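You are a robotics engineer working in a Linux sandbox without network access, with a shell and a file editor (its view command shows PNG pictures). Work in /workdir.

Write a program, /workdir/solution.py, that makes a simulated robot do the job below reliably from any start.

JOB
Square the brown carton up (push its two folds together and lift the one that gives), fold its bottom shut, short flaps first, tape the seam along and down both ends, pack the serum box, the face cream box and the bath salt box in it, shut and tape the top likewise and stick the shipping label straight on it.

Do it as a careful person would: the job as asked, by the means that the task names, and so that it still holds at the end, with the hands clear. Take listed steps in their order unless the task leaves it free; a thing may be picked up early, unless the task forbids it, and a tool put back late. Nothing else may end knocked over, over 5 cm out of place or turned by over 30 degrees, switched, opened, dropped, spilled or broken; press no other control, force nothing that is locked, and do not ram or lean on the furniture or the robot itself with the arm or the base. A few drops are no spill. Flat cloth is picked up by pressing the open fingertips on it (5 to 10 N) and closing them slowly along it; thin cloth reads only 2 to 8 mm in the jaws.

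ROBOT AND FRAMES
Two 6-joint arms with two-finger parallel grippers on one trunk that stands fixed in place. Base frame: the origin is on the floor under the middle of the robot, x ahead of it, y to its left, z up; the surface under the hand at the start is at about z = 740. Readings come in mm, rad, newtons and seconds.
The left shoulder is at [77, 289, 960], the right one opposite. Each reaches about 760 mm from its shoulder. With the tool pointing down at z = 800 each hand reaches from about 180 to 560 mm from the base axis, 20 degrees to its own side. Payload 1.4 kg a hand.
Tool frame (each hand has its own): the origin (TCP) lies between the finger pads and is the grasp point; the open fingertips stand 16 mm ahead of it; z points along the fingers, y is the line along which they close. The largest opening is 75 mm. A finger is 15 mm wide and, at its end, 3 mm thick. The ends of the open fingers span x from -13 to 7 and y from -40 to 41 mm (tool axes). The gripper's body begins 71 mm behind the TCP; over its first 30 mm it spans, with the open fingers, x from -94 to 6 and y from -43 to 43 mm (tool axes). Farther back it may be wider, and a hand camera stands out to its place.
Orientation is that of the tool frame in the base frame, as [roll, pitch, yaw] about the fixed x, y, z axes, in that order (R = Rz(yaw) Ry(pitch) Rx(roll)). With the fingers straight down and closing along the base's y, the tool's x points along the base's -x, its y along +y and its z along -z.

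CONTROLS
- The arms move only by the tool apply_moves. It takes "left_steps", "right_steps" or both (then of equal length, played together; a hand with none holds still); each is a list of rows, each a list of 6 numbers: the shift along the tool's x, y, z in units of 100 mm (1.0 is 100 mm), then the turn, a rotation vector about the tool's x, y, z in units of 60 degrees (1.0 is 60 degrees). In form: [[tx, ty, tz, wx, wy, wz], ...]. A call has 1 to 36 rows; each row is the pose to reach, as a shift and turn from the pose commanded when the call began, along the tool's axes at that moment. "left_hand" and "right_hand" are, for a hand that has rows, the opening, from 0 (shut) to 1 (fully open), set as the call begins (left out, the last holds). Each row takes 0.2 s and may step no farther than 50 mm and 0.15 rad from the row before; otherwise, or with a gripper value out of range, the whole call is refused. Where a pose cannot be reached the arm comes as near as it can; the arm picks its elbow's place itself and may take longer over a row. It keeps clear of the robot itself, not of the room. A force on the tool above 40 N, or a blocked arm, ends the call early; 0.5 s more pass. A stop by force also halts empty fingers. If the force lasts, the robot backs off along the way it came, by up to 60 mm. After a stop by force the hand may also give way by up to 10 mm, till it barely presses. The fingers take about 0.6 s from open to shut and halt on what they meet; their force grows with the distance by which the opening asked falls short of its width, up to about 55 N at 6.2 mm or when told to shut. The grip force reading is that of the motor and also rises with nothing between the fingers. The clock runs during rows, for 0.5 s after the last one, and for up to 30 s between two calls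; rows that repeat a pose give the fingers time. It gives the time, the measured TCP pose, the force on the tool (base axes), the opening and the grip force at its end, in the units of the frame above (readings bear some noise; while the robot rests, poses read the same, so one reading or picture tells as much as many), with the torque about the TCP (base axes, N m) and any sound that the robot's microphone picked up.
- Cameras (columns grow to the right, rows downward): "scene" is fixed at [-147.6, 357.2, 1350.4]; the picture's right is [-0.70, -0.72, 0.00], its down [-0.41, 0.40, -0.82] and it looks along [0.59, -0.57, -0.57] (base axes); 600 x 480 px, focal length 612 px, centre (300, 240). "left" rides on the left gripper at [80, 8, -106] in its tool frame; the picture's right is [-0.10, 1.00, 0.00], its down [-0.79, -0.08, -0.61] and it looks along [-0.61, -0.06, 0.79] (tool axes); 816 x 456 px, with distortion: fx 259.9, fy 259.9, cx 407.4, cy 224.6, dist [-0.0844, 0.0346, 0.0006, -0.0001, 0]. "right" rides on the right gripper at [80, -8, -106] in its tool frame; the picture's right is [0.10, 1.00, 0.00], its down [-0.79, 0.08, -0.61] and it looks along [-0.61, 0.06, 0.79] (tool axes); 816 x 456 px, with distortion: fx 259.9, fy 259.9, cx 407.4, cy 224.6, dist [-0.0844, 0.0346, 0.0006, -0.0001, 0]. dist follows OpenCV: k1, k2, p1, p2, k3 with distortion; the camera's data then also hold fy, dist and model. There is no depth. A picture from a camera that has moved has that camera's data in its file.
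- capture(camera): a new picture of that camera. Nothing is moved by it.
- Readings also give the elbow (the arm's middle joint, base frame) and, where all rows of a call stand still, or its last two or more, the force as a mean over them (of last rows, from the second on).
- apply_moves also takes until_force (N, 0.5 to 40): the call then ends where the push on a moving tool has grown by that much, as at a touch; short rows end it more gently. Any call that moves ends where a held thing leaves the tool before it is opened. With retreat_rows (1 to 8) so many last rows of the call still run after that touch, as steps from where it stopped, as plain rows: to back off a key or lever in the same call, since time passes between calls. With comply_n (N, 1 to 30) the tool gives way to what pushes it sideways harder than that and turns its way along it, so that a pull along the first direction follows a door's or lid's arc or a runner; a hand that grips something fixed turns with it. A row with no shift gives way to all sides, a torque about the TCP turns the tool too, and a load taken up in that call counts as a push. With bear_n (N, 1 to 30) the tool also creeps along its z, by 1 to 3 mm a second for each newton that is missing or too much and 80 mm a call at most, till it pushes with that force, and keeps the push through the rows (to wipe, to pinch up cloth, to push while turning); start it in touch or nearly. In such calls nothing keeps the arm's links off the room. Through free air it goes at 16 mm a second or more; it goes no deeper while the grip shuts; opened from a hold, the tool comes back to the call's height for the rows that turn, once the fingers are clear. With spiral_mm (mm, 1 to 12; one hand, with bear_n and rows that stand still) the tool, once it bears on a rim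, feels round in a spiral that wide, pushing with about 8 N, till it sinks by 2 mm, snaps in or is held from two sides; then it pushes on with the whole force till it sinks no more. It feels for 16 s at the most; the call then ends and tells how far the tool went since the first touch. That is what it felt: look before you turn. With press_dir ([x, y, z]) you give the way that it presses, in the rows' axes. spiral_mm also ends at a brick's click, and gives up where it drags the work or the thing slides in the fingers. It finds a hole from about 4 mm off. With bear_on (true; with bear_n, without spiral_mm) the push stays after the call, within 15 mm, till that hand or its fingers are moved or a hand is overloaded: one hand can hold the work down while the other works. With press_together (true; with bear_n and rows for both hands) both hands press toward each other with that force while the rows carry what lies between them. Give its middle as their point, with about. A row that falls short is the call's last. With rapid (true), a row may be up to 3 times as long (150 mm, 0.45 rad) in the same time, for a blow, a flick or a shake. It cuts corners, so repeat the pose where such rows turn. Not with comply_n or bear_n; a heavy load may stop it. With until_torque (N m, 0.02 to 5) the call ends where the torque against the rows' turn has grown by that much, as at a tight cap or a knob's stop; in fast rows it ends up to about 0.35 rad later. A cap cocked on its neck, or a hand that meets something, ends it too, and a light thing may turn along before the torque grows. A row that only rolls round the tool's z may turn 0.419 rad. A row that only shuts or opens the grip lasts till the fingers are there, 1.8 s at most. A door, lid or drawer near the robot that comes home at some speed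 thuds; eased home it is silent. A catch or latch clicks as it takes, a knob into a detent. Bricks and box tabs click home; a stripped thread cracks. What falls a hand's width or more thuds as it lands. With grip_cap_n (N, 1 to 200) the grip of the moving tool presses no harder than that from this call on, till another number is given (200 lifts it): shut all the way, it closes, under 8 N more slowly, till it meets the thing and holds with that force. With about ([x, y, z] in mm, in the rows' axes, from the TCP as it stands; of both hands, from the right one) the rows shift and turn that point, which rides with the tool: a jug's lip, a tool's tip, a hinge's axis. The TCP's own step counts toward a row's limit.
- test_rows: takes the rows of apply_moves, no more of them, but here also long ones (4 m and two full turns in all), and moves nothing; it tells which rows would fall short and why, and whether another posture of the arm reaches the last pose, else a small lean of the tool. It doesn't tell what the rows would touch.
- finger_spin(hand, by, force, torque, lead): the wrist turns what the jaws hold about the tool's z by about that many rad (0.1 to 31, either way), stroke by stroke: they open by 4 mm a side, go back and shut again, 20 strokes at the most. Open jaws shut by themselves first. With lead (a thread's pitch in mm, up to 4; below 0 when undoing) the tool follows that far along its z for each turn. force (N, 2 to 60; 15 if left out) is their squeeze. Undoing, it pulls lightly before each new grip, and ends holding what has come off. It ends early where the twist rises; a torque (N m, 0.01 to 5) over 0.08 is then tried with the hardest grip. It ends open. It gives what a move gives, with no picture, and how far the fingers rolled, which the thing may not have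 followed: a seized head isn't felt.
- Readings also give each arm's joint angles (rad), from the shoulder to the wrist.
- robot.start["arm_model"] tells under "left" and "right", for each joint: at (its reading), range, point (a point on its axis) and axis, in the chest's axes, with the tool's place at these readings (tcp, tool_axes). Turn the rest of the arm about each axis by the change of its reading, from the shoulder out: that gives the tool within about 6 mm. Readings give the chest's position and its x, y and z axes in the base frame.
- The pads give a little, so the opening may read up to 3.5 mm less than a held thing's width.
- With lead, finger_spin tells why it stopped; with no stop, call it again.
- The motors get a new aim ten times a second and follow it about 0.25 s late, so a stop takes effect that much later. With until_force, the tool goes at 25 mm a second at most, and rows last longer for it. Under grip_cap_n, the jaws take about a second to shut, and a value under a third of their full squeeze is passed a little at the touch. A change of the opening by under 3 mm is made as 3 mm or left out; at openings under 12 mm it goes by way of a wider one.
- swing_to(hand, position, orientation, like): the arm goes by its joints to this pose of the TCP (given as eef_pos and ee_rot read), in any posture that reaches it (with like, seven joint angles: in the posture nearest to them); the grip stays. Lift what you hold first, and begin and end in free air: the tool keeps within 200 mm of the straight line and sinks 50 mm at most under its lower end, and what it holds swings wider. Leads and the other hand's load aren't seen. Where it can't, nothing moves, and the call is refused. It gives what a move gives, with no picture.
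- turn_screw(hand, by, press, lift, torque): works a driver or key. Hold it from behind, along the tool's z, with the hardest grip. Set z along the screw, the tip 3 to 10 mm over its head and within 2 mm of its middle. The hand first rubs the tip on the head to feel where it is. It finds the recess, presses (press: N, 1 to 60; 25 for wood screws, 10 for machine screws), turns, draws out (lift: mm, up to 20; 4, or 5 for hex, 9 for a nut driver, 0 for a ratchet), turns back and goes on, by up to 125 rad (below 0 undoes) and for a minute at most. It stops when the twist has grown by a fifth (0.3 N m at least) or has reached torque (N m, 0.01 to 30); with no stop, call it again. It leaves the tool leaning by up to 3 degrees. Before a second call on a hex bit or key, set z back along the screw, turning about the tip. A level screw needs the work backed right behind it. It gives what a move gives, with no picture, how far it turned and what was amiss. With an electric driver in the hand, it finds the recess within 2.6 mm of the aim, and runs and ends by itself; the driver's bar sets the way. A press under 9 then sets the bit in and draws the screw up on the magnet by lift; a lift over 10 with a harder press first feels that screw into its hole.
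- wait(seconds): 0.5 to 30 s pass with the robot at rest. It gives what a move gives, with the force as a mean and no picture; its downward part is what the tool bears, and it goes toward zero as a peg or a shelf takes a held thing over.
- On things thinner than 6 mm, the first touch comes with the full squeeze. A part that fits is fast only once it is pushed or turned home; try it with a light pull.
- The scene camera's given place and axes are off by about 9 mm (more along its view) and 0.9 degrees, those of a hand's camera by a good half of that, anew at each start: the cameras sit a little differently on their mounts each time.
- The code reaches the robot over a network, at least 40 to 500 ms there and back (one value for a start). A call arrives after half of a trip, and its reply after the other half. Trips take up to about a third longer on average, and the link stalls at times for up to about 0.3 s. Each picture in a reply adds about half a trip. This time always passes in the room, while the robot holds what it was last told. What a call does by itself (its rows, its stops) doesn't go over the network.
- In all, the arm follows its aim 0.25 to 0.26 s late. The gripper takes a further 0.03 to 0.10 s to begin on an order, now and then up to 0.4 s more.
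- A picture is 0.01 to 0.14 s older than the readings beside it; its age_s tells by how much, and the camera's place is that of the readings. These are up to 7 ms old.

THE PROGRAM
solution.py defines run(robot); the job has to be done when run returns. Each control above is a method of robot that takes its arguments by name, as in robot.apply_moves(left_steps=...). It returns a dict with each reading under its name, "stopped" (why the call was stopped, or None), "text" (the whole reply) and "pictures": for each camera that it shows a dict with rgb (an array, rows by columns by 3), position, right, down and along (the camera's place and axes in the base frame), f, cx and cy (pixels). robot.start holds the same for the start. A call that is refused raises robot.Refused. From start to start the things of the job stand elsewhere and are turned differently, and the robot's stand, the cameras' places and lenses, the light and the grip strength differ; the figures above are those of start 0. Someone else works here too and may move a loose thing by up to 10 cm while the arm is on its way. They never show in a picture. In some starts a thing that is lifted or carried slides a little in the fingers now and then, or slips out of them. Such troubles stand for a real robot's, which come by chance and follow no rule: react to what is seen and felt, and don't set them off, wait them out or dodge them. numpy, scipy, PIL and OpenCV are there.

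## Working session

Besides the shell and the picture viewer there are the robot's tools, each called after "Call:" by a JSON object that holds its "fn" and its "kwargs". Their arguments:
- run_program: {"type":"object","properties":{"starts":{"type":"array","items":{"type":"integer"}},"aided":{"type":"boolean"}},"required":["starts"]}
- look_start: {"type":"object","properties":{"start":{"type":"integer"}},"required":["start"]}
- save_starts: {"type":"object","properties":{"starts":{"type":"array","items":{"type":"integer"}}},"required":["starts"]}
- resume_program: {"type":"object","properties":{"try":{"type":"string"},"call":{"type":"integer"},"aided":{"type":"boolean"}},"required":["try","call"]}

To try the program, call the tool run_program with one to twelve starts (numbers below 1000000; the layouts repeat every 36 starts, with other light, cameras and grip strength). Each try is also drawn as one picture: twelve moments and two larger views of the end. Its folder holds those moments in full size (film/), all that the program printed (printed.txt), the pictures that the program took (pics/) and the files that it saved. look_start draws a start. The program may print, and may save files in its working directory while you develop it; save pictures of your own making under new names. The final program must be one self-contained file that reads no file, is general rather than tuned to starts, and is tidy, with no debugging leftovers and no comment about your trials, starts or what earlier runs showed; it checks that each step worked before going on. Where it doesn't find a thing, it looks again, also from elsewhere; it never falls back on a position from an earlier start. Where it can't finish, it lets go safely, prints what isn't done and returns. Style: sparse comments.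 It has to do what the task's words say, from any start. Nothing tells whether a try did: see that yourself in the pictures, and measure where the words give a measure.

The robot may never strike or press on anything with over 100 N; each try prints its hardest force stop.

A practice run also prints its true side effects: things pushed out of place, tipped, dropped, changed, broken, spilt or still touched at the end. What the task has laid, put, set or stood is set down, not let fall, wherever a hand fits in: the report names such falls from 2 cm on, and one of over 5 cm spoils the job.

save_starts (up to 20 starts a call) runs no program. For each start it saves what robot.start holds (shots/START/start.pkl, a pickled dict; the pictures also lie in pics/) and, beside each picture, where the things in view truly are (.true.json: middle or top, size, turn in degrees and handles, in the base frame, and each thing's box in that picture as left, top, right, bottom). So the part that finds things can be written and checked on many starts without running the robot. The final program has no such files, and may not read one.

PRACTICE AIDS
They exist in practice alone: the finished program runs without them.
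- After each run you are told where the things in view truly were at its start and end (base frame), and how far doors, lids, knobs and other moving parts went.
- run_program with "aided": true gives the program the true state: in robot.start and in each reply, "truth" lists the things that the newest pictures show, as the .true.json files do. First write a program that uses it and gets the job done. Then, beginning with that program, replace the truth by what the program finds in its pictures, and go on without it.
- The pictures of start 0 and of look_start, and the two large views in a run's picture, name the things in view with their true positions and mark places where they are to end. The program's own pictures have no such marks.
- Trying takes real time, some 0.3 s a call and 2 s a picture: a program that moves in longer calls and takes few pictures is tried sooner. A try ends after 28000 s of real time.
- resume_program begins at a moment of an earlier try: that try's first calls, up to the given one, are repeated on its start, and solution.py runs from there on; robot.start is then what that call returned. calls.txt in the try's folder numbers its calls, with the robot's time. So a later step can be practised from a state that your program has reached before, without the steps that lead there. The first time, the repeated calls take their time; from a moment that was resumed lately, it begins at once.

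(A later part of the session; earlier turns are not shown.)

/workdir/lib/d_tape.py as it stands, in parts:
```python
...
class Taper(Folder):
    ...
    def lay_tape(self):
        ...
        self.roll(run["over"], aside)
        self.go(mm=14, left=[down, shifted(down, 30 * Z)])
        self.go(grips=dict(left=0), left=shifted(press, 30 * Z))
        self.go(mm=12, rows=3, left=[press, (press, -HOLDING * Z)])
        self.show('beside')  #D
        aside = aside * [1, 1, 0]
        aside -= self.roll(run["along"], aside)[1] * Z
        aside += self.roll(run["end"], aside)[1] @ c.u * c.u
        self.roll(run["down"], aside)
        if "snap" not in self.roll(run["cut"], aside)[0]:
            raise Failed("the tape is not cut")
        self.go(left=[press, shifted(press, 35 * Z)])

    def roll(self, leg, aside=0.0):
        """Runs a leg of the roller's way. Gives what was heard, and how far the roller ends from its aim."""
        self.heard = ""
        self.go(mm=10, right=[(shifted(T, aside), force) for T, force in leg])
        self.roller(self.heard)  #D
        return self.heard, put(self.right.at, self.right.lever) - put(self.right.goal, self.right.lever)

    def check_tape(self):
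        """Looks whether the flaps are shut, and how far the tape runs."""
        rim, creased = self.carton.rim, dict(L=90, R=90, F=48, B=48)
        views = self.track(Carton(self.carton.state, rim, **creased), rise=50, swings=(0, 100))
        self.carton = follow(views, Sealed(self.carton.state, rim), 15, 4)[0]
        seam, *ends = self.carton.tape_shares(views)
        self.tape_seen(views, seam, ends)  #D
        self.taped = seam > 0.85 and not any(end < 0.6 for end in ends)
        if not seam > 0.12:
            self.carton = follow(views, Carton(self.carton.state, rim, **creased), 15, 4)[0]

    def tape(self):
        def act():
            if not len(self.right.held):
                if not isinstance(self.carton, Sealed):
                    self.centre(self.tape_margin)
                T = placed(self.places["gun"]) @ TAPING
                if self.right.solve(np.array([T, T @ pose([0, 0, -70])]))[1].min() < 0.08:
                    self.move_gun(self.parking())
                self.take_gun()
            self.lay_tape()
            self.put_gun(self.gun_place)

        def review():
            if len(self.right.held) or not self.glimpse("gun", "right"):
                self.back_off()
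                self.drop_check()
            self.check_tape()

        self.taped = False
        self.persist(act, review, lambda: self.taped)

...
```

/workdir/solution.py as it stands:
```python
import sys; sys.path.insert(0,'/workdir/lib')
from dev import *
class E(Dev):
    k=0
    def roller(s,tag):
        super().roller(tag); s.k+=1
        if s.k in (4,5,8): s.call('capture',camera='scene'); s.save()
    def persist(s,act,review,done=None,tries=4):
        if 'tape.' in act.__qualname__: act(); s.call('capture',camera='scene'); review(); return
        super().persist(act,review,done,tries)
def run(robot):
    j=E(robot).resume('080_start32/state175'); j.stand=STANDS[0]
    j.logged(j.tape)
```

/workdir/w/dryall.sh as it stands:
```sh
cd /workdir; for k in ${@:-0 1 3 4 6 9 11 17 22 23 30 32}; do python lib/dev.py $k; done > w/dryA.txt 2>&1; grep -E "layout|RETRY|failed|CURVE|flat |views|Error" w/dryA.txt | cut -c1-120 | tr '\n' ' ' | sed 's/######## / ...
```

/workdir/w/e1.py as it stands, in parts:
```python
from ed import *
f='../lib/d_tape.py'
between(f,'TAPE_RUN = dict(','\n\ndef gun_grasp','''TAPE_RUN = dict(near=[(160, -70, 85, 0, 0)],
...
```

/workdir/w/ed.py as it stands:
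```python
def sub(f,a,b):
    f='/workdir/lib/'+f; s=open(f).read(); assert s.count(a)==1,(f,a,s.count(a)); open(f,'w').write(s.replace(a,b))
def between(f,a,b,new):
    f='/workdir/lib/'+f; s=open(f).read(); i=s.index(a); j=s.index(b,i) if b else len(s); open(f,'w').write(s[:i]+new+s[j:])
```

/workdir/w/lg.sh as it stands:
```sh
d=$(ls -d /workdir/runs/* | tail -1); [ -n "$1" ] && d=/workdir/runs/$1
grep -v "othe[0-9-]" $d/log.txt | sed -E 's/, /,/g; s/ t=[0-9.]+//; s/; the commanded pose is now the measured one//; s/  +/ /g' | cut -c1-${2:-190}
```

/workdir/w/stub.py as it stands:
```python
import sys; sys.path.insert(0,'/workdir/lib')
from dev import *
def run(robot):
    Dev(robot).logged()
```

```bash
cd /workdir; grep -h "=====" runs/080_start32/log.txt; cd w; python - <<'E'
from ed import *
sub('d_tape.py','''        self.roll(run["down"], aside)
''','''        self.rolled_down = "rip" in self.roll(run["down"], aside)[0]
''')
sub('d_tape.py','''        self.taped = seam > 0.85 and not any(end < 0.6 for end in ends)
''','''        self.taped = seam > 0.85 and (self.rolled_down or ends[0] > 0.6)
''')
sub('d_tape.py','''        self.taped = False
        self.persist''','''        self.taped = self.rolled_down = False
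        self.persist''')
E
cd ..; cp w/stub.py solution.py; time bash w/dryall.sh 0 4 9 17 23 30
```

```text
[0] t=0 real=0 cpu=1    ===== finding the things
[28] t=31.1 real=158 cpu=36    ===== squaring the carton up
[128] t=257.9 real=560 cpu=70    ===== folding its bottom shut
[175] t=399.0 real=818 cpu=111    ===== taping its bottom
[267] t=633.6 real=1351 cpu=146    ===== turning it upright
[287] t=685.1 real=1471 cpu=155    ===== packing the boxes
[424] t=971.3 real=2066 cpu=195    ===== folding its top shut
[505] t=1167.5 real=2576 cpu=234    ===== letting go
[507] t=1176.8 real=2589 cpu=235    ===== setting the box down
[507] t=1176.8 real=2589 cpu=235    ===== laying the tape gun down
[507] t=1176.8 real=2589 cpu=235    ===== putting the tape gun back
[518] t=1192.0 real=2625 cpu=235    ===== clearing the hands

layout 0 flat [471,-199,-131] [463,-224,-74] 1.3 views 78 calls 245 t 731.2 
layout 4 flat [407,-317,-90] [430,-340,-77] 0.8 views 78 calls 241 t 716 
layout 9 flat [519,-127,-79] [471,-131,-74] 1.4 views 79 calls 254 t 746.8 
layout 17 flat [457,-237,-59] [457,-237,-59] 1.2 views 75 calls 250 t 727 
layout 23 flat [335,-254,-57] [439,-323,-79] 1.1 views 78 calls 246 t 735.7 
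layout 30 flat [394,-6,-91] [414,-82,-74] 1.1 views 80 calls 262 t 760.5 
real	2m0.723s
user	1m58.775s
sys	0m2.998s
```

```bash
cd /workdir; bash w/lg.sh 088_start32 170 | head -60
```

```text
 way right r:reac1.9,trun4.9,cart1.9,room6.4
[177] confirm [6,-7,0] 0.61 66 true [0,0,0]
[180] shifted | l p=[298,381,982] e=[-2,1,2]/0 W=[1,0,-2] o=0.0 | r p=[417,-106,957] e=[-3,-1,-1]/1 W=[1,0,-1] o=2.6
[185] track Carton [464,-210,-46,1,95,92,46,40] err [5,-3,0,-1,2,1,0,-2] 0.41 169 4
[188] track Carton [463,-210,-45,2,93,91,47,40] err [4,-3,0,0,0,0,0,-2] 0.42 345 4
[190] spot gun 50 [408,-620,29] err [5,-4,0] [0.62,42.0,0.49]
[192] gun gripped | l p=[299,379,980] e=[-1,-1,0]/0 W=[0,0,0] o=0.0 | r p=[374,-663,769] e=[5,-1,7]/1 W=[1,0,-1] o=21.8
 way left l:reac2.2,trun6.6,arm7.5,gun3.7,room7.1
 way left l:reac2.0,trun8.0,slop1.5,arm2.1,gun1.2,room6.7
[195] confirm [-4,1,0] 0.66 51 true [-4,3,0]
[196] halfway | l p=[412,-154,954] e=[3,1,4]/1 W=[-1,0,-8] o=74.9 | r p=[374,-662,848] e=[5,-1,6]/1 W=[0,0,0] o=21.8
[197] held | l p=[408,-152,935] e=[-1,2,1]/1 W=[0,-1,-14] o=25.1 | r p=[374,-662,848] e=[5,-1,6]/1 W=[0,0,0] o=21.8
[199] roller 157 2 -71 beta 85 skew 1 0 F [0,0,1]
[200] roller 118 1 -67 beta 85 skew 1 0 F [-5,0,1]
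[201] heard: rip roller 119 1 -19 beta 84 skew 1 0 F [-5,1,1]
[202] heard: rip,rip roller 39 -5 11 beta 87 skew 0 1 F [-1,1,-7]
[206] beside | l p=[477,-122,926] e=[1,1,-4]/0 W=[0,0,-12] o=0.0 | r p=[513,-250,1126] e=[0,0,-2]/1 W=[0,1,-7] o=21.8
[208] heard: rip,rip,rip,rip roller -145 0 -15 beta 37 skew 1 0 F [-1,-1,0]
[210] heard: rip roller -118 -12 -8 beta 33 skew -1 2 F [3,-1,0]
[211] heard: rip roller -112 -7 -72 beta 35 skew 0 1 F [5,1,-1]
 # 212 heard: snap
[212] heard: snap roller -164 1 29 beta 60 skew 1 0 F [0,-1,0]
[221] spot gun 50 [407,-625,30] err [6,-4,0] [0.68,44.0,0.49]
[224] track Sealed [471,-208,-42,0,90,90,90,90] err [3,-2,0,-2,-3,-2,0,0] 0.6 148 1
[224] TAPE [0.93,1.0,0.0]
```

Call:
{"fn": "run_program", "kwargs": {"starts": [0,1,2,4,6,9,11,14,17,23,30,32], "aided": true}}

```text
start 0: the program ran to its end; ended at 370 s after 178 calls; force stops 0; side effects: none; picture: runs/089_start0/film.png
truly, at the start (base frame, mm): serum box middle [303.0, 140.0, 759.0], turned 93.0 degrees; brown carton inside top [438.0, -170.0, 818.0], turned -131.0 degrees; face cream box middle [441.0, 138.0, 760.0], turned -84.0 degrees; bath salt box middle [458.0, 38.0, 756.0], turned -47.0 degrees; shipping label middle [581.0, 53.0, 815.0], turned -98.0 degrees; brown carton back bottom flap middle [306.0, -254.0, 751.0], turned to 0.0 degrees (shut 90.0, open 0.0); brown carton right bottom flap middle [286.0, -283.0, 744.0], turned to -0.0 degrees (shut 90.0, open 0.0); brown carton back wall middle [373.0, -313.0, 751.0], turned to 178.0 degrees (shut 90.0, open 0.0); brown carton front bottom flap middle [404.0, -141.0, 742.0], turned to 0.0 degrees (shut 90.0, open 0.0); brown carton left bottom flap middle [430.0, -117.0, 748.0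], turned to 0.0 degrees (shut 90.0, open 0.0); brown carton back top flap middle [440.0, -371.0, 751.0], turned to 0.0 degrees (shut 90.0, open 0.0); brown carton left wall middle [494.0, -173.0, 748.0], turned to 2.0 degrees (shut 90.0, open 0.0); brown carton front top flap middle [538.0, -258.0, 742.0], turned to 0.0 degrees (shut 90.0, open 0.0); label feeder middle [606.0, 49.0, 777.0], turned -98.0 degrees; brown carton left top flap middle [558.0, -228.0, 748.0], turned to 0.0 degrees (shut 90.0, open 0.0); pink pyjama shorts middle [671.0, 284.0, 781.0], its own corners (two of the hem, then the upper outer ends) [[627.0, 299.0, 745.0], [635.0, 188.0, 746.0], [748.0, 184.0, 745.0], [770.0, 313.0, 747.0]], the middle of its top edge [699.0, 218.0, 745.0], 17% lying open
truly, at the end (base frame, mm): brown carton middle [415.0, -253.0, 866.0], turned -44.0 degrees; serum box middle [303.0, 140.0, 759.0], turned 93.0 degrees; brown carton inside top [468.0, -198.0, 911.0], turned -44.0 degrees; face cream box middle [441.0, 138.0, 760.0], turned -84.0 degrees; bath salt box middle [342.0, 38.0, 756.0], turned -149.0 degrees; shipping label middle [581.0, 53.0, 815.0], turned -98.0 degrees; brown carton front bottom flap middle [412.0, -256.0, 955.0], turned to -6.0 degrees (shut 90.0, open 0.0); brown carton right bottom flap middle [525.0, -250.0, 907.0], turned to 98.7 degrees (shut 90.0, open 0.0); brown carton left bottom flap middle [416.0, -150.0, 908.0], turned to 98.2 degrees (shut 90.0, open 0.0); brown carton front top flap middle [417.0, -251.0, 778.0], turned to 4.2 degrees (shut 90.0, open 0.0); brown carton right wall middle [551.0, -277.0, 866.0], turned to 87.4 degrees (shut 90.0, open 0.0); brown carton left wall middle [390.0, -122.0, 866.0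], turned to 87.4 degrees (shut 90.0, open 0.0); brown carton back bottom flap middle [532.0, -141.0, 954.0], turned to -12.5 degrees (shut 90.0, open 0.0); brown carton right top flap middle [551.0, -277.0, 781.0], turned to -0.0 degrees (shut 90.0, open 0.0); brown carton back wall middle [526.0, -147.0, 866.0], turned to 92.6 degrees (shut 90.0, open 0.0); brown carton left top flap middle [390.0, -123.0, 781.0], turned to 0.6 degrees (shut 90.0, open 0.0)
truly, parts that move: brown carton back bottom flap turns from 90 (shut) to 0 (open) degrees: 0 at the start, -13.4 to 2.9 on the way, -12.5 at the end; brown carton right bottom flap turns from 90 (shut) to 0 (open) degrees: -0 at the start, -0 to 159.7 on the way, 98.7 at the end; brown carton back wall turns from 90 (shut) to 0 (open) degrees: 178 at the start, 45 to 178 on the way, 92.6 at the end; brown carton front bottom flap turns from 90 (shut) to 0 (open) degrees: 0 at the start, -6.2 to 6.1 on the way, -6 at the end; brown carton left bottom flap turns from 90 (shut) to 0 (open) degrees: 0 at the start, -1.8 to 161.7 on the way, 98.2 at the end; brown carton back top flap turns from 90 (shut) to 0 (open) degrees: 0 at the start, -1.4 to 1.2 on the way, 0.1 at the end; brown carton left wall turns from 90 (shut) to 0 (open) degrees: 2 at the start, 2 to 135 on the way, 87.4 at the end; brown carton front top flap turns from 90 (shut) to 0 (open) degrees: 0 at the start, 0 to 17.4 on the way, 4.2 at the end
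calls 178 t 370.5 truth used | 0 | RETRY stopped in row 5 (right hand): the held thing left the tool; the | RETRY stopped in row 3 (right hand): the held thing left the tool; the | folding its bottom shut failed: the carton is not to be seen | not done: folding its bottom shut, taping its bottom, turning it uprig

start 1: the program ran to its end; ended at 341 s after 154 calls; force stops 0; side effects: none; picture: runs/089_start1/film.png
truly, at the start (base frame, mm): brown carton middle [495.0, -163.0, 742.0], turned -113.0 degrees; serum box middle [397.0, 130.0, 759.0], turned 49.0 degrees; brown carton inside top [454.0, -146.0, 818.0], turned -113.0 degrees; face cream box middle [464.0, 243.0, 760.0], turned -100.0 degrees; bath salt box middle [500.0, 99.0, 756.0], turned 76.0 degrees; shipping label middle [662.0, 141.0, 815.0], turned -75.0 degrees; brown carton back bottom flap middle [356.0, -267.0, 751.0], turned to 0.0 degrees (shut 90.0, open 0.0); brown carton front bottom flap middle [413.0, -129.0, 742.0], turned to 0.0 degrees (shut 90.0, open 0.0); brown carton right bottom flap middle [346.0, -301.0, 744.0], turned to -0.0 degrees (shut 90.0, open 0.0); brown carton left bottom flap middle [430.0, -98.0, 748.0], turned to 0.0 degrees (shut 90.0, open 0.0); brown carton back wall middle [438.0, -301.0, 751.0], turned to 178.0 degrees (shut 90.0, open 0.0); brown carton left wall middle [509.0, -131.0, 748.0], turned to 2.0 degrees (shut 90.0, open 0.0); brown carton back top flap middle [520.0, -335.0, 751.0], turned to 0.0 degrees (shut 90.0, open 0.0); brown carton front top flap middle [577.0, -197.0, 742.0], turned to 0.0 degrees (shut 90.0, open 0.0); brown carton left top flap middle [587.0, -163.0, 748.0], turned to 0.0 degrees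 (shut 90.0, open 0.0); red tape gun middle [493.0, -529.0, 769.0], turned 16.0 degrees
truly, at the end (base frame, mm): brown carton middle [423.0, -263.0, 866.0], turned -47.0 degrees; serum box middle [397.0, 130.0, 759.0], turned 49.0 degrees; brown carton inside top [479.0, -210.0, 911.0], turned -47.0 degrees; face cream box middle [464.0, 243.0, 760.0], turned -100.0 degrees; bath salt box middle [547.0, 153.0, 756.0], turned 75.0 degrees; shipping label middle [662.0, 141.0, 815.0], turned -75.0 degrees; brown carton front bottom flap middle [420.0, -265.0, 955.0], turned to -5.6 degrees (shut 90.0, open 0.0); brown carton left bottom flap middle [430.0, -160.0, 908.0], turned to 98.0 degrees (shut 90.0, open 0.0); brown carton right bottom flap middle [533.0, -266.0, 908.0], turned to 98.6 degrees (shut 90.0, open 0.0); brown carton front top flap middle [423.0, -262.0, 778.0], turned to 0.7 degrees (shut 90.0, open 0.0); brown carton right wall middle [557.0, -295.0, 866.0], turned to 87.4 degrees (shut 90.0, open 0.0); brown carton left wall middle [405.0, -131.0, 866.0], turned to 87.4 degrees (shut 90.0, open 0.0); brown carton back bottom flap middle [546.0, -157.0, 954.0], turned to -12.5 degrees (shut 90.0, open 0.0); red tape gun middle [485.0, -528.0, 769.0], turned 17.0 degrees; brown carton right top flap middle [557.0, -295.0, 782.0], turned to 0.0 degrees (shut 90.0, open 0.0); brown carton left top flap middle [406.0, -131.0, 782.0], turned to 1.1 degrees (shut 90.0, open 0.0)
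truly, parts that move: brown carton back bottom flap turns from 90 (shut) to 0 (open) degrees: 0 at the start, -13.4 to 0.5 on the way, -12.5 at the end; brown carton front bottom flap turns from 90 (shut) to 0 (open) degrees: 0 at the start, -7 to 0.6 on the way, -5.6 at the end; brown carton right bottom flap turns from 90 (shut) to 0 (open) degrees: -0 at the start, -0 to 159 on the way, 98.6 at the end; brown carton left bottom flap turns from 90 (shut) to 0 (open) degrees: 0 at the start, 0 to 158.1 on the way, 98 at the end; brown carton back wall turns from 90 (shut) to 0 (open) degrees: 178 at the start, 45 to 178 on the way, 92.6 at the end; brown carton left wall turns from 90 (shut) to 0 (open) degrees: 2 at the start, 2 to 135 on the way, 87.4 at the end; brown carton back top flap turns from 90 (shut) to 0 (open) degrees: 0 at the start, -0.2 to 0.6 on the way, 0.6 at the end; brown carton front top flap turns from 90 (shut) to 0 (open) degrees: 0 at the start, 0 to 1 on the way, 0.7 at the end
calls 154 t 341.3 truth used | 0 | MOVED the bath salt box has moved | folding its bottom shut failed: the carton is not to be seen | not done: folding its bottom shut, taping its bottom, turning it uprig

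start 2: the program ran to its end; ended at 177 s after 108 calls; force stops 0; side effects: none; picture: runs/089_start2/film.png
truly, at the start (base frame, mm): brown carton middle [474.0, -281.0, 742.0], turned -90.0 degrees; serum box middle [347.0, 15.0, 759.0], turned -178.0 degrees; brown carton inside top [429.0, -282.0, 818.0], turned -90.0 degrees; face cream box middle [414.0, 85.0, 760.0], turned -91.0 degrees; bath salt box middle [430.0, -63.0, 756.0], turned -22.0 degrees; shipping label middle [582.0, -28.0, 815.0], turned -109.0 degrees; brown carton left bottom flap middle [389.0, -247.0, 748.0], turned to 0.0 degrees (shut 90.0, open 0.0); brown carton front bottom flap middle [385.0, -282.0, 742.0], turned to 0.0 degrees (shut 90.0, open 0.0); brown carton back bottom flap middle [386.0, -432.0, 751.0], turned to 0.0 degrees (shut 90.0, open 0.0); brown carton left wall middle [474.0, -246.0, 748.0], turned to 2.0 degrees (shut 90.0, open 0.0); brown carton right bottom flap middle [390.0, -467.0, 744.0], turned to -0.0 degrees (shut 90.0, open 0.0); brown carton back wall middle [475.0, -431.0, 751.0], turned to 178.0 degrees (shut 90.0, open 0.0); brown carton right wall middle [475.0, -467.0, 744.0], turned to 2.0 degrees (shut 90.0, open 0.0); brown carton left top flap middle [559.0, -246.0, 748.0], turned to 0.0 degrees (shut 90.0, open 0.0); brown carton front top flap middle [563.0, -281.0, 742.0], turned to 0.0 degrees (shut 90.0, open 0.0); face oil bottle middle [650.0, 455.0, 777.0], turned -90.0 degrees
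truly, at the end (base frame, mm): brown carton middle [465.0, -285.0, 746.0], turned -87.0 degrees; serum box middle [347.0, 15.0, 759.0], turned -178.0 degrees; brown carton inside top [421.0, -290.0, 822.0], turned -87.0 degrees; face cream box middle [414.0, 85.0, 760.0], turned -91.0 degrees; bath salt box middle [292.0, 110.0, 756.0], turned 150.0 degrees; shipping label middle [582.0, -28.0, 815.0], turned -109.0 degrees; brown carton back bottom flap middle [385.0, -440.0, 749.0], turned to 0.0 degrees (shut 90.0, open 0.0); brown carton front bottom flap middle [377.0, -290.0, 746.0], turned to 0.0 degrees (shut 90.0, open 0.0); brown carton left bottom flap middle [379.0, -255.0, 753.0], turned to 0.0 degrees (shut 90.0, open 0.0); brown carton right bottom flap middle [391.0, -475.0, 742.0], turned to 0.0 degrees (shut 90.0, open 0.0); brown carton back wall middle [474.0, -435.0, 749.0], turned to 178.0 degrees (shut 90.0, open 0.0); brown carton left wall middle [463.0, -250.0, 753.0], turned to 2.0 degrees (shut 90.0, open 0.0); red tape gun middle [442.0, -612.0, 770.0], turned 12.0 degrees; brown carton back top flap middle [562.0, -430.0, 749.0], turned to 0.0 degrees (shut 90.0, open 0.0); brown carton front top flap middle [554.0, -280.0, 746.0], turned to 0.0 degrees (shut 90.0, open 0.0); brown carton left top flap middle [548.0, -246.0, 753.0], turned to 0.0 degrees (shut 90.0, open 0.0)
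truly, parts that move: brown carton left bottom flap turns from 90 (shut) to 0 (open) degrees: 0 at the start, 0 to 0 on the way, 0 at the end; brown carton front bottom flap turns from 90 (shut) to 0 (open) degrees: 0 at the start, 0 to 0 on the way, 0 at the end; brown carton back bottom flap turns from 90 (shut) to 0 (open) degrees: 0 at the start, 0 to 0 on the way, 0 at the end; brown carton left wall turns from 90 (shut) to 0 (open) degrees: 2 at the start, 2 to 2 on the way, 2 at the end; brown carton right bottom flap turns from 90 (shut) to 0 (open) degrees: -0 at the start, -0 to -0 on the way, 0 at the end; brown carton back wall turns from 90 (shut) to 0 (open) degrees: 178 at the start, 178 to 178 on the way, 178 at the end; brown carton right wall turns from 90 (shut) to 0 (open) degrees: 2 at the start, 2 to 2 on the way, 2 at the end; brown carton left top flap turns from 90 (shut) to 0 (open) degrees: 0 at the start, 0 to 0 on the way, 0 at the end
calls 108 t 177.0 truth used | 0 | squaring the carton up failed: it did not work in several tries | not done: squaring the carton up, folding its bottom shut, taping its

start 4: the program ran to its end; ended at 591 s after 256 calls; force stops 0; side effects: none; picture: runs/089_start4/film.png
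truly, at the start (base frame, mm): brown carton middle [407.0, -317.0, 742.0], turned -90.0 degrees; serum box middle [255.0, -20.0, 759.0], turned -150.0 degrees; brown carton inside top [362.0, -317.0, 818.0], turned -90.0 degrees; face cream box middle [351.0, 81.0, 760.0], turned -93.0 degrees; bath salt box middle [383.0, -69.0, 756.0], turned -45.0 degrees; shipping label middle [523.0, -61.0, 815.0], turned -92.0 degrees; brown carton left bottom flap middle [322.0, -282.0, 748.0], turned to 0.0 degrees (shut 90.0, open 0.0); brown carton front bottom flap middle [318.0, -317.0, 742.0], turned to 0.0 degrees (shut 90.0, open 0.0); brown carton left wall middle [407.0, -282.0, 748.0], turned to 2.0 degrees (shut 90.0, open 0.0); brown carton back bottom flap middle [319.0, -467.0, 751.0], turned to 0.0 degrees (shut 90.0, open 0.0); brown carton left top flap middle [492.0, -282.0, 748.0], turned to 0.0 degrees (shut 90.0, open 0.0); brown carton front top flap middle [496.0, -317.0, 742.0], turned to 0.0 degrees (shut 90.0, open 0.0); brown carton back wall middle [407.0, -467.0, 751.0], turned to 178.0 degrees (shut 90.0, open 0.0); brown carton right bottom flap middle [323.0, -502.0, 744.0], turned to -0.0 degrees (shut 90.0, open 0.0); face oil bottle middle [600.0, 455.0, 777.0], turned -90.0 degrees; brown carton right wall middle [408.0, -502.0, 744.0], turned to 2.0 degrees (shut 90.0, open 0.0)
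truly, at the end (base frame, mm): brown carton middle [364.0, -310.0, 866.0], turned -52.0 degrees; serum box middle [255.0, -20.0, 759.0], turned -150.0 degrees; face cream box middle [351.0, 81.0, 760.0], turned -93.0 degrees; bath salt box middle [371.0, -37.0, 756.0], turned -119.0 degrees; shipping label middle [523.0, -61.0, 815.0], turned -92.0 degrees; brown carton front bottom flap middle [386.0, -293.0, 943.0], turned to 47.1 degrees (shut 90.0, open 0.0); brown carton right bottom flap middle [473.0, -322.0, 914.0], turned to 89.5 degrees (shut 90.0, open 0.0); brown carton left bottom flap middle [379.0, -208.0, 914.0], turned to 88.6 degrees (shut 90.0, open 0.0); brown carton back bottom flap middle [467.0, -237.0, 943.0], turned to 46.6 degrees (shut 90.0, open 0.0); brown carton right wall middle [496.0, -353.0, 866.0], turned to 87.5 degrees (shut 90.0, open 0.0); brown carton front top flap middle [364.0, -310.0, 778.0], turned to 0.6 degrees (shut 90.0, open 0.0); brown carton left wall middle [357.0, -177.0, 866.0], turned to 87.5 degrees (shut 90.0, open 0.0); brown carton back wall middle [488.0, -220.0, 866.0], turned to 92.5 degrees (shut 90.0, open 0.0); brown carton right top flap middle [495.0, -353.0, 782.0], turned to -0.0 degrees (shut 90.0, open 0.0); brown carton left top flap middle [357.0, -177.0, 782.0], turned to -0.1 degrees (shut 90.0, open 0.0); brown carton back top flap middle [488.0, -220.0, 778.0], turned to 1.4 degrees (shut 90.0, open 0.0)
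truly, parts that move: brown carton left bottom flap turns from 90 (shut) to 0 (open) degrees: 0 at the start, 0 to 158.7 on the way, 88.6 at the end; brown carton front bottom flap turns from 90 (shut) to 0 (open) degrees: 0 at the start, -2.8 to 82 on the way, 47.1 at the end; brown carton left wall turns from 90 (shut) to 0 (open) degrees: 2 at the start, 2 to 135 on the way, 87.5 at the end; brown carton back bottom flap turns from 90 (shut) to 0 (open) degrees: 0 at the start, -23.7 to 80.8 on the way, 46.6 at the end; brown carton left top flap turns from 90 (shut) to 0 (open) degrees: 0 at the start, -0.1 to 0 on the way, -0.1 at the end; brown carton front top flap turns from 90 (shut) to 0 (open) degrees: 0 at the start, -0.2 to 4.6 on the way, 0.6 at the end; brown carton back wall turns from 90 (shut) to 0 (open) degrees: 178 at the start, 45 to 178 on the way, 92.5 at the end; brown carton right bottom flap turns from 90 (shut) to 0 (open) degrees: -0 at the start, -0 to 162 on the way, 89.5 at the end
calls 256 t 590.8 truth used | 0 | RETRY stopped in row 3 (left hand): the arm was blocked (hand on somet | taping its bottom failed: the carton is not to be seen | not done: taping its bottom, turning it upright, packing the boxes, fo

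start 6: the program ran to its end; ended at 1072 s after 471 calls; force stops 0; side effects: none; picture: runs/089_start6/film.png
truly, at the start (base frame, mm): brown carton middle [420.0, -288.0, 742.0], turned -68.0 degrees; serum box middle [251.0, -30.0, 759.0], turned -71.0 degrees; brown carton inside top [378.0, -305.0, 818.0], turned -68.0 degrees; face cream box middle [363.0, 91.0, 760.0], turned -85.0 degrees; bath salt box middle [391.0, -33.0, 756.0], turned -39.0 degrees; shipping label middle [528.0, -23.0, 815.0], turned -90.0 degrees; brown carton left bottom flap middle [328.0, -287.0, 748.0], turned to 0.0 degrees (shut 90.0, open 0.0); brown carton front bottom flap middle [337.0, -321.0, 742.0], turned to 0.0 degrees (shut 90.0, open 0.0); brown carton left wall middle [407.0, -256.0, 748.0], turned to 2.0 degrees (shut 90.0, open 0.0); brown carton back bottom flap middle [393.0, -460.0, 751.0], turned to 0.0 degrees (shut 90.0, open 0.0); brown carton back wall middle [475.0, -427.0, 751.0], turned to 178.0 degrees (shut 90.0, open 0.0); brown carton left top flap middle [486.0, -224.0, 748.0], turned to 0.0 degrees (shut 90.0, open 0.0); brown carton front top flap middle [502.0, -255.0, 742.0], turned to 0.0 degrees (shut 90.0, open 0.0); brown carton back top flap middle [558.0, -394.0, 751.0], turned to 0.0 degrees (shut 90.0, open 0.0); face oil bottle middle [600.0, 455.0, 777.0], turned -90.0 degrees; red tape gun middle [435.0, -605.0, 769.0], turned -14.0 degrees
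truly, at the end (base frame, mm): brown carton middle [488.0, -188.0, 792.0], turned -48.0 degrees; shipping label middle [458.0, -219.0, 845.0], turned -140.0 degrees; brown carton back top flap middle [406.0, -270.0, 843.0], turned to 90.3 degrees (shut 90.0, open 0.0); brown carton back wall middle [378.0, -295.0, 792.0], turned to 92.6 degrees (shut 90.0, open 0.0); brown carton left top flap middle [385.0, -186.0, 839.0], turned to 90.2 degrees (shut 90.0, open 0.0); brown carton front top flap middle [459.0, -214.0, 843.0], turned to 90.1 degrees (shut 90.0, open 0.0); brown carton right wall middle [507.0, -326.0, 792.0], turned to 87.4 degrees (shut 90.0, open 0.0); brown carton left wall middle [358.0, -159.0, 792.0], turned to 87.4 degrees (shut 90.0, open 0.0); red tape gun middle [427.0, -601.0, 769.0], turned -15.0 degrees; face oil bottle middle [600.0, 455.0, 777.0], turned -90.0 degrees; wrapped face soap middle [595.0, 540.0, 759.0], turned -90.0 degrees; pink pyjama shorts middle [621.0, 234.0, 781.0], its own corners (two of the hem, then the upper outer ends) [[577.0, 249.0, 745.0], [585.0, 138.0, 746.0], [698.0, 134.0, 745.0], [720.0, 263.0, 747.0]], the middle of its top edge [649.0, 168.0, 745.0], 17% lying open; washing basket middle [625.0, 214.0, 780.0], turned -90.0 degrees; balm stick middle [600.0, 620.0, 767.0], turned -90.0 degrees
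truly, parts that move: brown carton left bottom flap turns from 90 (shut) to 0 (open) degrees: 0 at the start, -5.8 to 160.7 on the way, 89.7 at the end; brown carton front bottom flap turns from 90 (shut) to 0 (open) degrees: 0 at the start, -7.1 to 90.5 on the way, 90 at the end; brown carton left wall turns from 90 (shut) to 0 (open) degrees: 2 at the start, 2 to 135 on the way, 87.4 at the end; brown carton back bottom flap turns from 90 (shut) to 0 (open) degrees: 0 at the start, -11.1 to 90.5 on the way, 90 at the end; brown carton back wall turns from 90 (shut) to 0 (open) degrees: 178 at the start, 45 to 178 on the way, 92.6 at the end; brown carton left top flap turns from 90 (shut) to 0 (open) degrees: 0 at the start, -14.1 to 161.5 on the way, 90.2 at the end; brown carton front top flap turns from 90 (shut) to 0 (open) degrees: 0 at the start, -21 to 90.1 on the way, 90.1 at the end; brown carton back top flap turns from 90 (shut) to 0 (open) degrees: 0 at the start, -30.2 to 90.3 on the way, 90.3 at the end
calls 471 t 1071.6 truth used | 1 | RETRY the tape is not cut | RETRY stopped in row 2 (left hand): the held thing left the tool; the  | done

start 9: the program ran to its end; ended at 1078 s after 459 calls; force stops 0; side effects: none; picture: runs/089_start9/film.png
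truly, at the start (base frame, mm): serum box middle [347.0, 237.0, 759.0], turned -84.0 degrees; brown carton inside top [475.0, -135.0, 818.0], turned -79.0 degrees; face cream box middle [484.0, 285.0, 760.0], turned -66.0 degrees; bath salt box middle [449.0, 166.0, 756.0], turned 58.0 degrees; shipping label middle [617.0, 127.0, 815.0], turned -56.0 degrees; brown carton left bottom flap middle [429.0, -109.0, 748.0], turned to 0.0 degrees (shut 90.0, open 0.0); brown carton front bottom flap middle [432.0, -144.0, 742.0], turned to 0.0 degrees (shut 90.0, open 0.0); brown carton left wall middle [512.0, -92.0, 748.0], turned to 2.0 degrees (shut 90.0, open 0.0); brown carton back bottom flap middle [460.0, -291.0, 751.0], turned to 0.0 degrees (shut 90.0, open 0.0); brown carton right bottom flap middle [471.0, -325.0, 744.0], turned to -0.0 degrees (shut 90.0, open 0.0); brown carton back wall middle [548.0, -274.0, 751.0], turned to 178.0 degrees (shut 90.0, open 0.0); brown carton left top flap middle [595.0, -76.0, 748.0], turned to 0.0 degrees (shut 90.0, open 0.0); brown carton front top flap middle [606.0, -110.0, 742.0], turned to 0.0 degrees (shut 90.0, open 0.0); label feeder middle [639.0, 141.0, 777.0], turned -56.0 degrees; brown carton back top flap middle [635.0, -257.0, 751.0], turned to 0.0 degrees (shut 90.0, open 0.0)
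truly, at the end (base frame, mm): brown carton middle [441.0, 26.0, 792.0], turned -61.0 degrees; shipping label middle [617.0, 127.0, 815.0], turned -56.0 degrees; red tape gun middle [514.0, -489.0, 769.0], turned 14.0 degrees; brown carton left wall middle [320.0, 86.0, 792.0], turned to 89.2 degrees (shut 90.0, open 0.0); brown carton back top flap middle [299.0, -55.0, 880.0], turned to -14.5 degrees (shut 90.0, open 0.0); brown carton left top flap middle [338.0, 53.0, 835.0], turned to 96.4 degrees (shut 90.0, open 0.0); brown carton right wall middle [428.0, -110.0, 792.0], turned to 89.2 degrees (shut 90.0, open 0.0); brown carton right top flap middle [409.0, -77.0, 834.0], turned to 97.3 degrees (shut 90.0, open 0.0); brown carton back wall middle [307.0, -50.0, 792.0], turned to 90.8 degrees (shut 90.0, open 0.0); brown carton front top flap middle [425.0, 17.0, 877.0], turned to 28.0 degrees (shut 90.0, open 0.0); brown carton left bottom flap middle [339.0, 53.0, 745.0], turned to 89.7 degrees (shut 90.0, open 0.0); brown carton front bottom flap middle [407.0, 7.0, 742.0], turned to 90.0 degrees (shut 90.0, open 0.0)
truly, parts that move: brown carton left bottom flap turns from 90 (shut) to 0 (open) degrees: 0 at the start, -0.8 to 162.3 on the way, 89.7 at the end; brown carton front bottom flap turns from 90 (shut) to 0 (open) degrees: 0 at the start, -8.6 to 90.5 on the way, 90 at the end; brown carton left wall turns from 90 (shut) to 0 (open) degrees: 2 at the start, 2 to 135 on the way, 89.2 at the end; brown carton back bottom flap turns from 90 (shut) to 0 (open) degrees: 0 at the start, -16.8 to 90.4 on the way, 90 at the end; brown carton right bottom flap turns from 90 (shut) to 0 (open) degrees: -0 at the start, -0 to 164.1 on the way, 89.7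 at the end; brown carton back wall turns from 90 (shut) to 0 (open) degrees: 178 at the start, 45 to 178 on the way, 90.8 at the end; brown carton left top flap turns from 90 (shut) to 0 (open) degrees: 0 at the start, -14.6 to 165.7 on the way, 96.4 at the end; brown carton front top flap turns from 90 (shut) to 0 (open) degrees: 0 at the start, -22.3 to 63.7 on the way, 28 at the end
calls 459 t 1077.8 truth used | 2 | RETRY the tape is not cut | RETRY a pose is out of reach | RETRY a pose is out of reach | folding its top shut failed: the carton is not to be seen | not done: folding its top shut, taping its top, sticking the label on

start 11: the program ran to its end; ended at 1591 s after 721 calls; force stops 1, the hardest at 40 N; side effects: none; picture: runs/089_start11/film.png
truly, at the start (base frame, mm): brown carton middle [468.0, -340.0, 742.0], turned -116.0 degrees; serum box middle [324.0, 59.0, 759.0], turned 73.0 degrees; brown carton inside top [427.0, -321.0, 818.0], turned -116.0 degrees; face cream box middle [434.0, 89.0, 760.0], turned -93.0 degrees; bath salt box middle [380.0, -77.0, 756.0], turned 102.0 degrees; shipping label middle [607.0, -38.0, 815.0], turned -77.0 degrees; brown carton front bottom flap middle [387.0, -302.0, 742.0], turned to 0.0 degrees (shut 90.0, open 0.0); brown carton back bottom flap middle [323.0, -437.0, 751.0], turned to 0.0 degrees (shut 90.0, open 0.0); brown carton left bottom flap middle [406.0, -272.0, 748.0], turned to 0.0 degrees (shut 90.0, open 0.0); brown carton back wall middle [403.0, -475.0, 751.0], turned to 178.0 degrees (shut 90.0, open 0.0); brown carton left wall middle [483.0, -308.0, 748.0], turned to 2.0 degrees (shut 90.0, open 0.0); brown carton front top flap middle [548.0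, -378.0, 742.0], turned to 0.0 degrees (shut 90.0, open 0.0); brown carton back top flap middle [483.0, -514.0, 751.0], turned to 0.0 degrees (shut 90.0, open 0.0); brown carton left top flap middle [559.0, -345.0, 748.0], turned to 0.0 degrees (shut 90.0, open 0.0); face oil bottle middle [650.0, 455.0, 777.0], turned -90.0 degrees; wrapped face soap middle [645.0, 540.0, 759.0], turned -90.0 degrees
truly, at the end (base frame, mm): brown carton middle [510.0, -165.0, 792.0], turned -48.0 degrees; shipping label middle [607.0, -38.0, 815.0], turned -77.0 degrees; brown carton back top flap middle [429.0, -247.0, 843.0], turned to 90.3 degrees (shut 90.0, open 0.0); brown carton back wall middle [401.0, -273.0, 792.0], turned to 92.6 degrees (shut 90.0, open 0.0); brown carton left top flap middle [407.0, -163.0, 839.0], turned to 90.0 degrees (shut 90.0, open 0.0); brown carton front top flap middle [482.0, -190.0, 843.0], turned to 90.3 degrees (shut 90.0, open 0.0); brown carton right wall middle [531.0, -302.0, 792.0], turned to 87.4 degrees (shut 90.0, open 0.0); brown carton left wall middle [380.0, -136.0, 792.0], turned to 87.4 degrees (shut 90.0, open 0.0); face oil bottle middle [650.0, 455.0, 777.0], turned -90.0 degrees; red tape gun middle [493.0, -689.0, 769.0], turned 15.0 degrees; wrapped face soap middle [645.0, 540.0, 759.0], turned -90.0 degrees; pink pyjama shorts middle [671.0, 234.0, 781.0], its own corners (two of the hem, then the upper outer ends) [[627.0, 249.0, 745.0], [635.0, 138.0, 746.0], [748.0, 134.0, 745.0], [770.0, 263.0, 747.0]], the middle of its top edge [699.0, 168.0, 745.0], 17% lying open
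truly, parts that move: brown carton front bottom flap turns from 90 (shut) to 0 (open) degrees: 0 at the start, -2.2 to 90.4 on the way, 90 at the end; brown carton back bottom flap turns from 90 (shut) to 0 (open) degrees: 0 at the start, -16 to 90.5 on the way, 90 at the end; brown carton left bottom flap turns from 90 (shut) to 0 (open) degrees: 0 at the start, -1.2 to 159.4 on the way, 89.7 at the end; brown carton back wall turns from 90 (shut) to 0 (open) degrees: 178 at the start, 45 to 178 on the way, 92.6 at the end; brown carton left wall turns from 90 (shut) to 0 (open) degrees: 2 at the start, 2 to 135 on the way, 87.4 at the end; brown carton front top flap turns from 90 (shut) to 0 (open) degrees: 0 at the start, -18.2 to 90.3 on the way, 90.3 at the end; brown carton back top flap turns from 90 (shut) to 0 (open) degrees: 0 at the start, -6.8 to 90.3 on the way, 90.3 at the end; brown carton left top flap turns from 90 (shut) to 0 (open) degrees: 0 at the start, -8 to 162.1 on the way, 90 at the end
calls 721 t 1590.5 truth used | 1 | RETRY the tape is not cut | RETRY the face cream box does not go down | RETRY the flaps do not go down | taping its top failed: it did not work in several tries | not done: taping its top, sticking the label on

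start 14: the program ran to its end; ended at 1314 s after 581 calls; force stops 2, the hardest at 40 N; side effects: gift serum on the floor; gift serum broken; picture: runs/089_start14/film.png
truly, at the start (base frame, mm): brown carton middle [533.0, -303.0, 742.0], turned -84.0 degrees; serum box middle [350.0, -42.0, 759.0], turned -73.0 degrees; brown carton inside top [489.0, -308.0, 818.0], turned -84.0 degrees; face cream box middle [473.0, 95.0, 760.0], turned -79.0 degrees; bath salt box middle [448.0, -61.0, 756.0], turned 97.0 degrees; shipping label middle [628.0, -13.0, 815.0], turned -111.0 degrees; brown carton left bottom flap middle [445.0, -278.0, 748.0], turned to 0.0 degrees (shut 90.0, open 0.0); brown carton front bottom flap middle [445.0, -313.0, 742.0], turned to 0.0 degrees (shut 90.0, open 0.0); brown carton left wall middle [529.0, -268.0, 748.0], turned to 2.0 degrees (shut 90.0, open 0.0); brown carton back bottom flap middle [461.0, -462.0, 751.0], turned to 0.0 degrees (shut 90.0, open 0.0); brown carton left top flap middle [613.0, -259.0, 748.0], turned to 0.0 degrees (shut 90.0, open 0.0); brown carton back wall middle [550.0, -452.0, 751.0], turned to 178.0 degrees (shut 90.0, open 0.0); brown carton front top flap middle [621.0, -293.0, 742.0], turned to 0.0 degrees (shut 90.0, open 0.0); brown carton back top flap middle [638.0, -442.0, 751.0], turned to 0.0 degrees (shut 90.0, open 0.0); label feeder middle [652.0, -22.0, 777.0], turned -111.0 degrees; red tape gun middle [496.0, -655.0, 769.0], turned 19.0 degrees
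truly, at the end (base frame, mm): brown carton middle [533.0, -174.0, 792.0], turned -55.0 degrees; serum box middle [197.0, 37.0, 16.0], turned -115.0 degrees; face cream box middle [457.0, -233.0, 764.0], turned 124.0 degrees; bath salt box middle [503.0, -197.0, 763.0], turned 125.0 degrees; shipping label middle [628.0, -13.0, 815.0], turned -111.0 degrees; brown carton back top flap middle [403.0, -273.0, 880.0], turned to -15.1 degrees (shut 90.0, open 0.0); brown carton back wall middle [411.0, -267.0, 792.0], turned to 92.4 degrees (shut 90.0, open 0.0); brown carton right top flap middle [540.0, -317.0, 877.0], turned to -9.3 degrees (shut 90.0, open 0.0); brown carton left top flap middle [403.0, -122.0, 876.0], turned to -13.5 degrees (shut 90.0, open 0.0); brown carton back bottom flap middle [442.0, -245.0, 742.0], turned to 90.1 degrees (shut 90.0, open 0.0); brown carton right wall middle [536.0, -312.0, 792.0], turned to 87.6 degrees (shut 90.0, open 0.0); brown carton front top flap middle [536.0, -172.0, 881.0], turned to -5.3 degrees (shut 90.0, open 0.0); brown carton left wall middle [408.0, -129.0, 792.0], turned to 87.6 degrees (shut 90.0, open 0.0); brown carton right bottom flap middle [513.0, -281.0, 746.0], turned to 89.8 degrees (shut 90.0, open 0.0); red tape gun middle [492.0, -653.0, 769.0], turned 22.0 degrees; face oil bottle middle [700.0, 455.0, 777.0], turned -90.0 degrees
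truly, parts that move: brown carton left bottom flap turns from 90 (shut) to 0 (open) degrees: 0 at the start, -4.2 to 163.1 on the way, 89.8 at the end; brown carton front bottom flap turns from 90 (shut) to 0 (open) degrees: 0 at the start, -6 to 90.3 on the way, 90.1 at the end; brown carton left wall turns from 90 (shut) to 0 (open) degrees: 2 at the start, 2 to 135 on the way, 87.6 at the end; brown carton back bottom flap turns from 90 (shut) to 0 (open) degrees: 0 at the start, -11.2 to 90.3 on the way, 90.1 at the end; brown carton left top flap turns from 90 (shut) to 0 (open) degrees: 0 at the start, -13.5 to 1.5 on the way, -13.5 at the end; brown carton back wall turns from 90 (shut) to 0 (open) degrees: 178 at the start, 45 to 178 on the way, 92.4 at the end; brown carton front top flap turns from 90 (shut) to 0 (open) degrees: 0 at the start, -19.7 to 12.5 on the way, -5.3 at the end; brown carton back top flap turns from 90 (shut) to 0 (open) degrees: 0 at the start, -21.8 to 2.6 on the way, -15.1 at the end
calls 580 t 1313.8 truth used | 2 | MOVED the serum box has moved | RETRY a pose is out of reach | AGAIN a pose is out of reach | packing the boxes failed: a pose is out of reach | not done: packing the boxes, folding its top shut, taping its top, sti

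start 17: the program ran to its end; ended at 1029 s after 445 calls; force stops 0; side effects: none; picture: runs/089_start17/film.png
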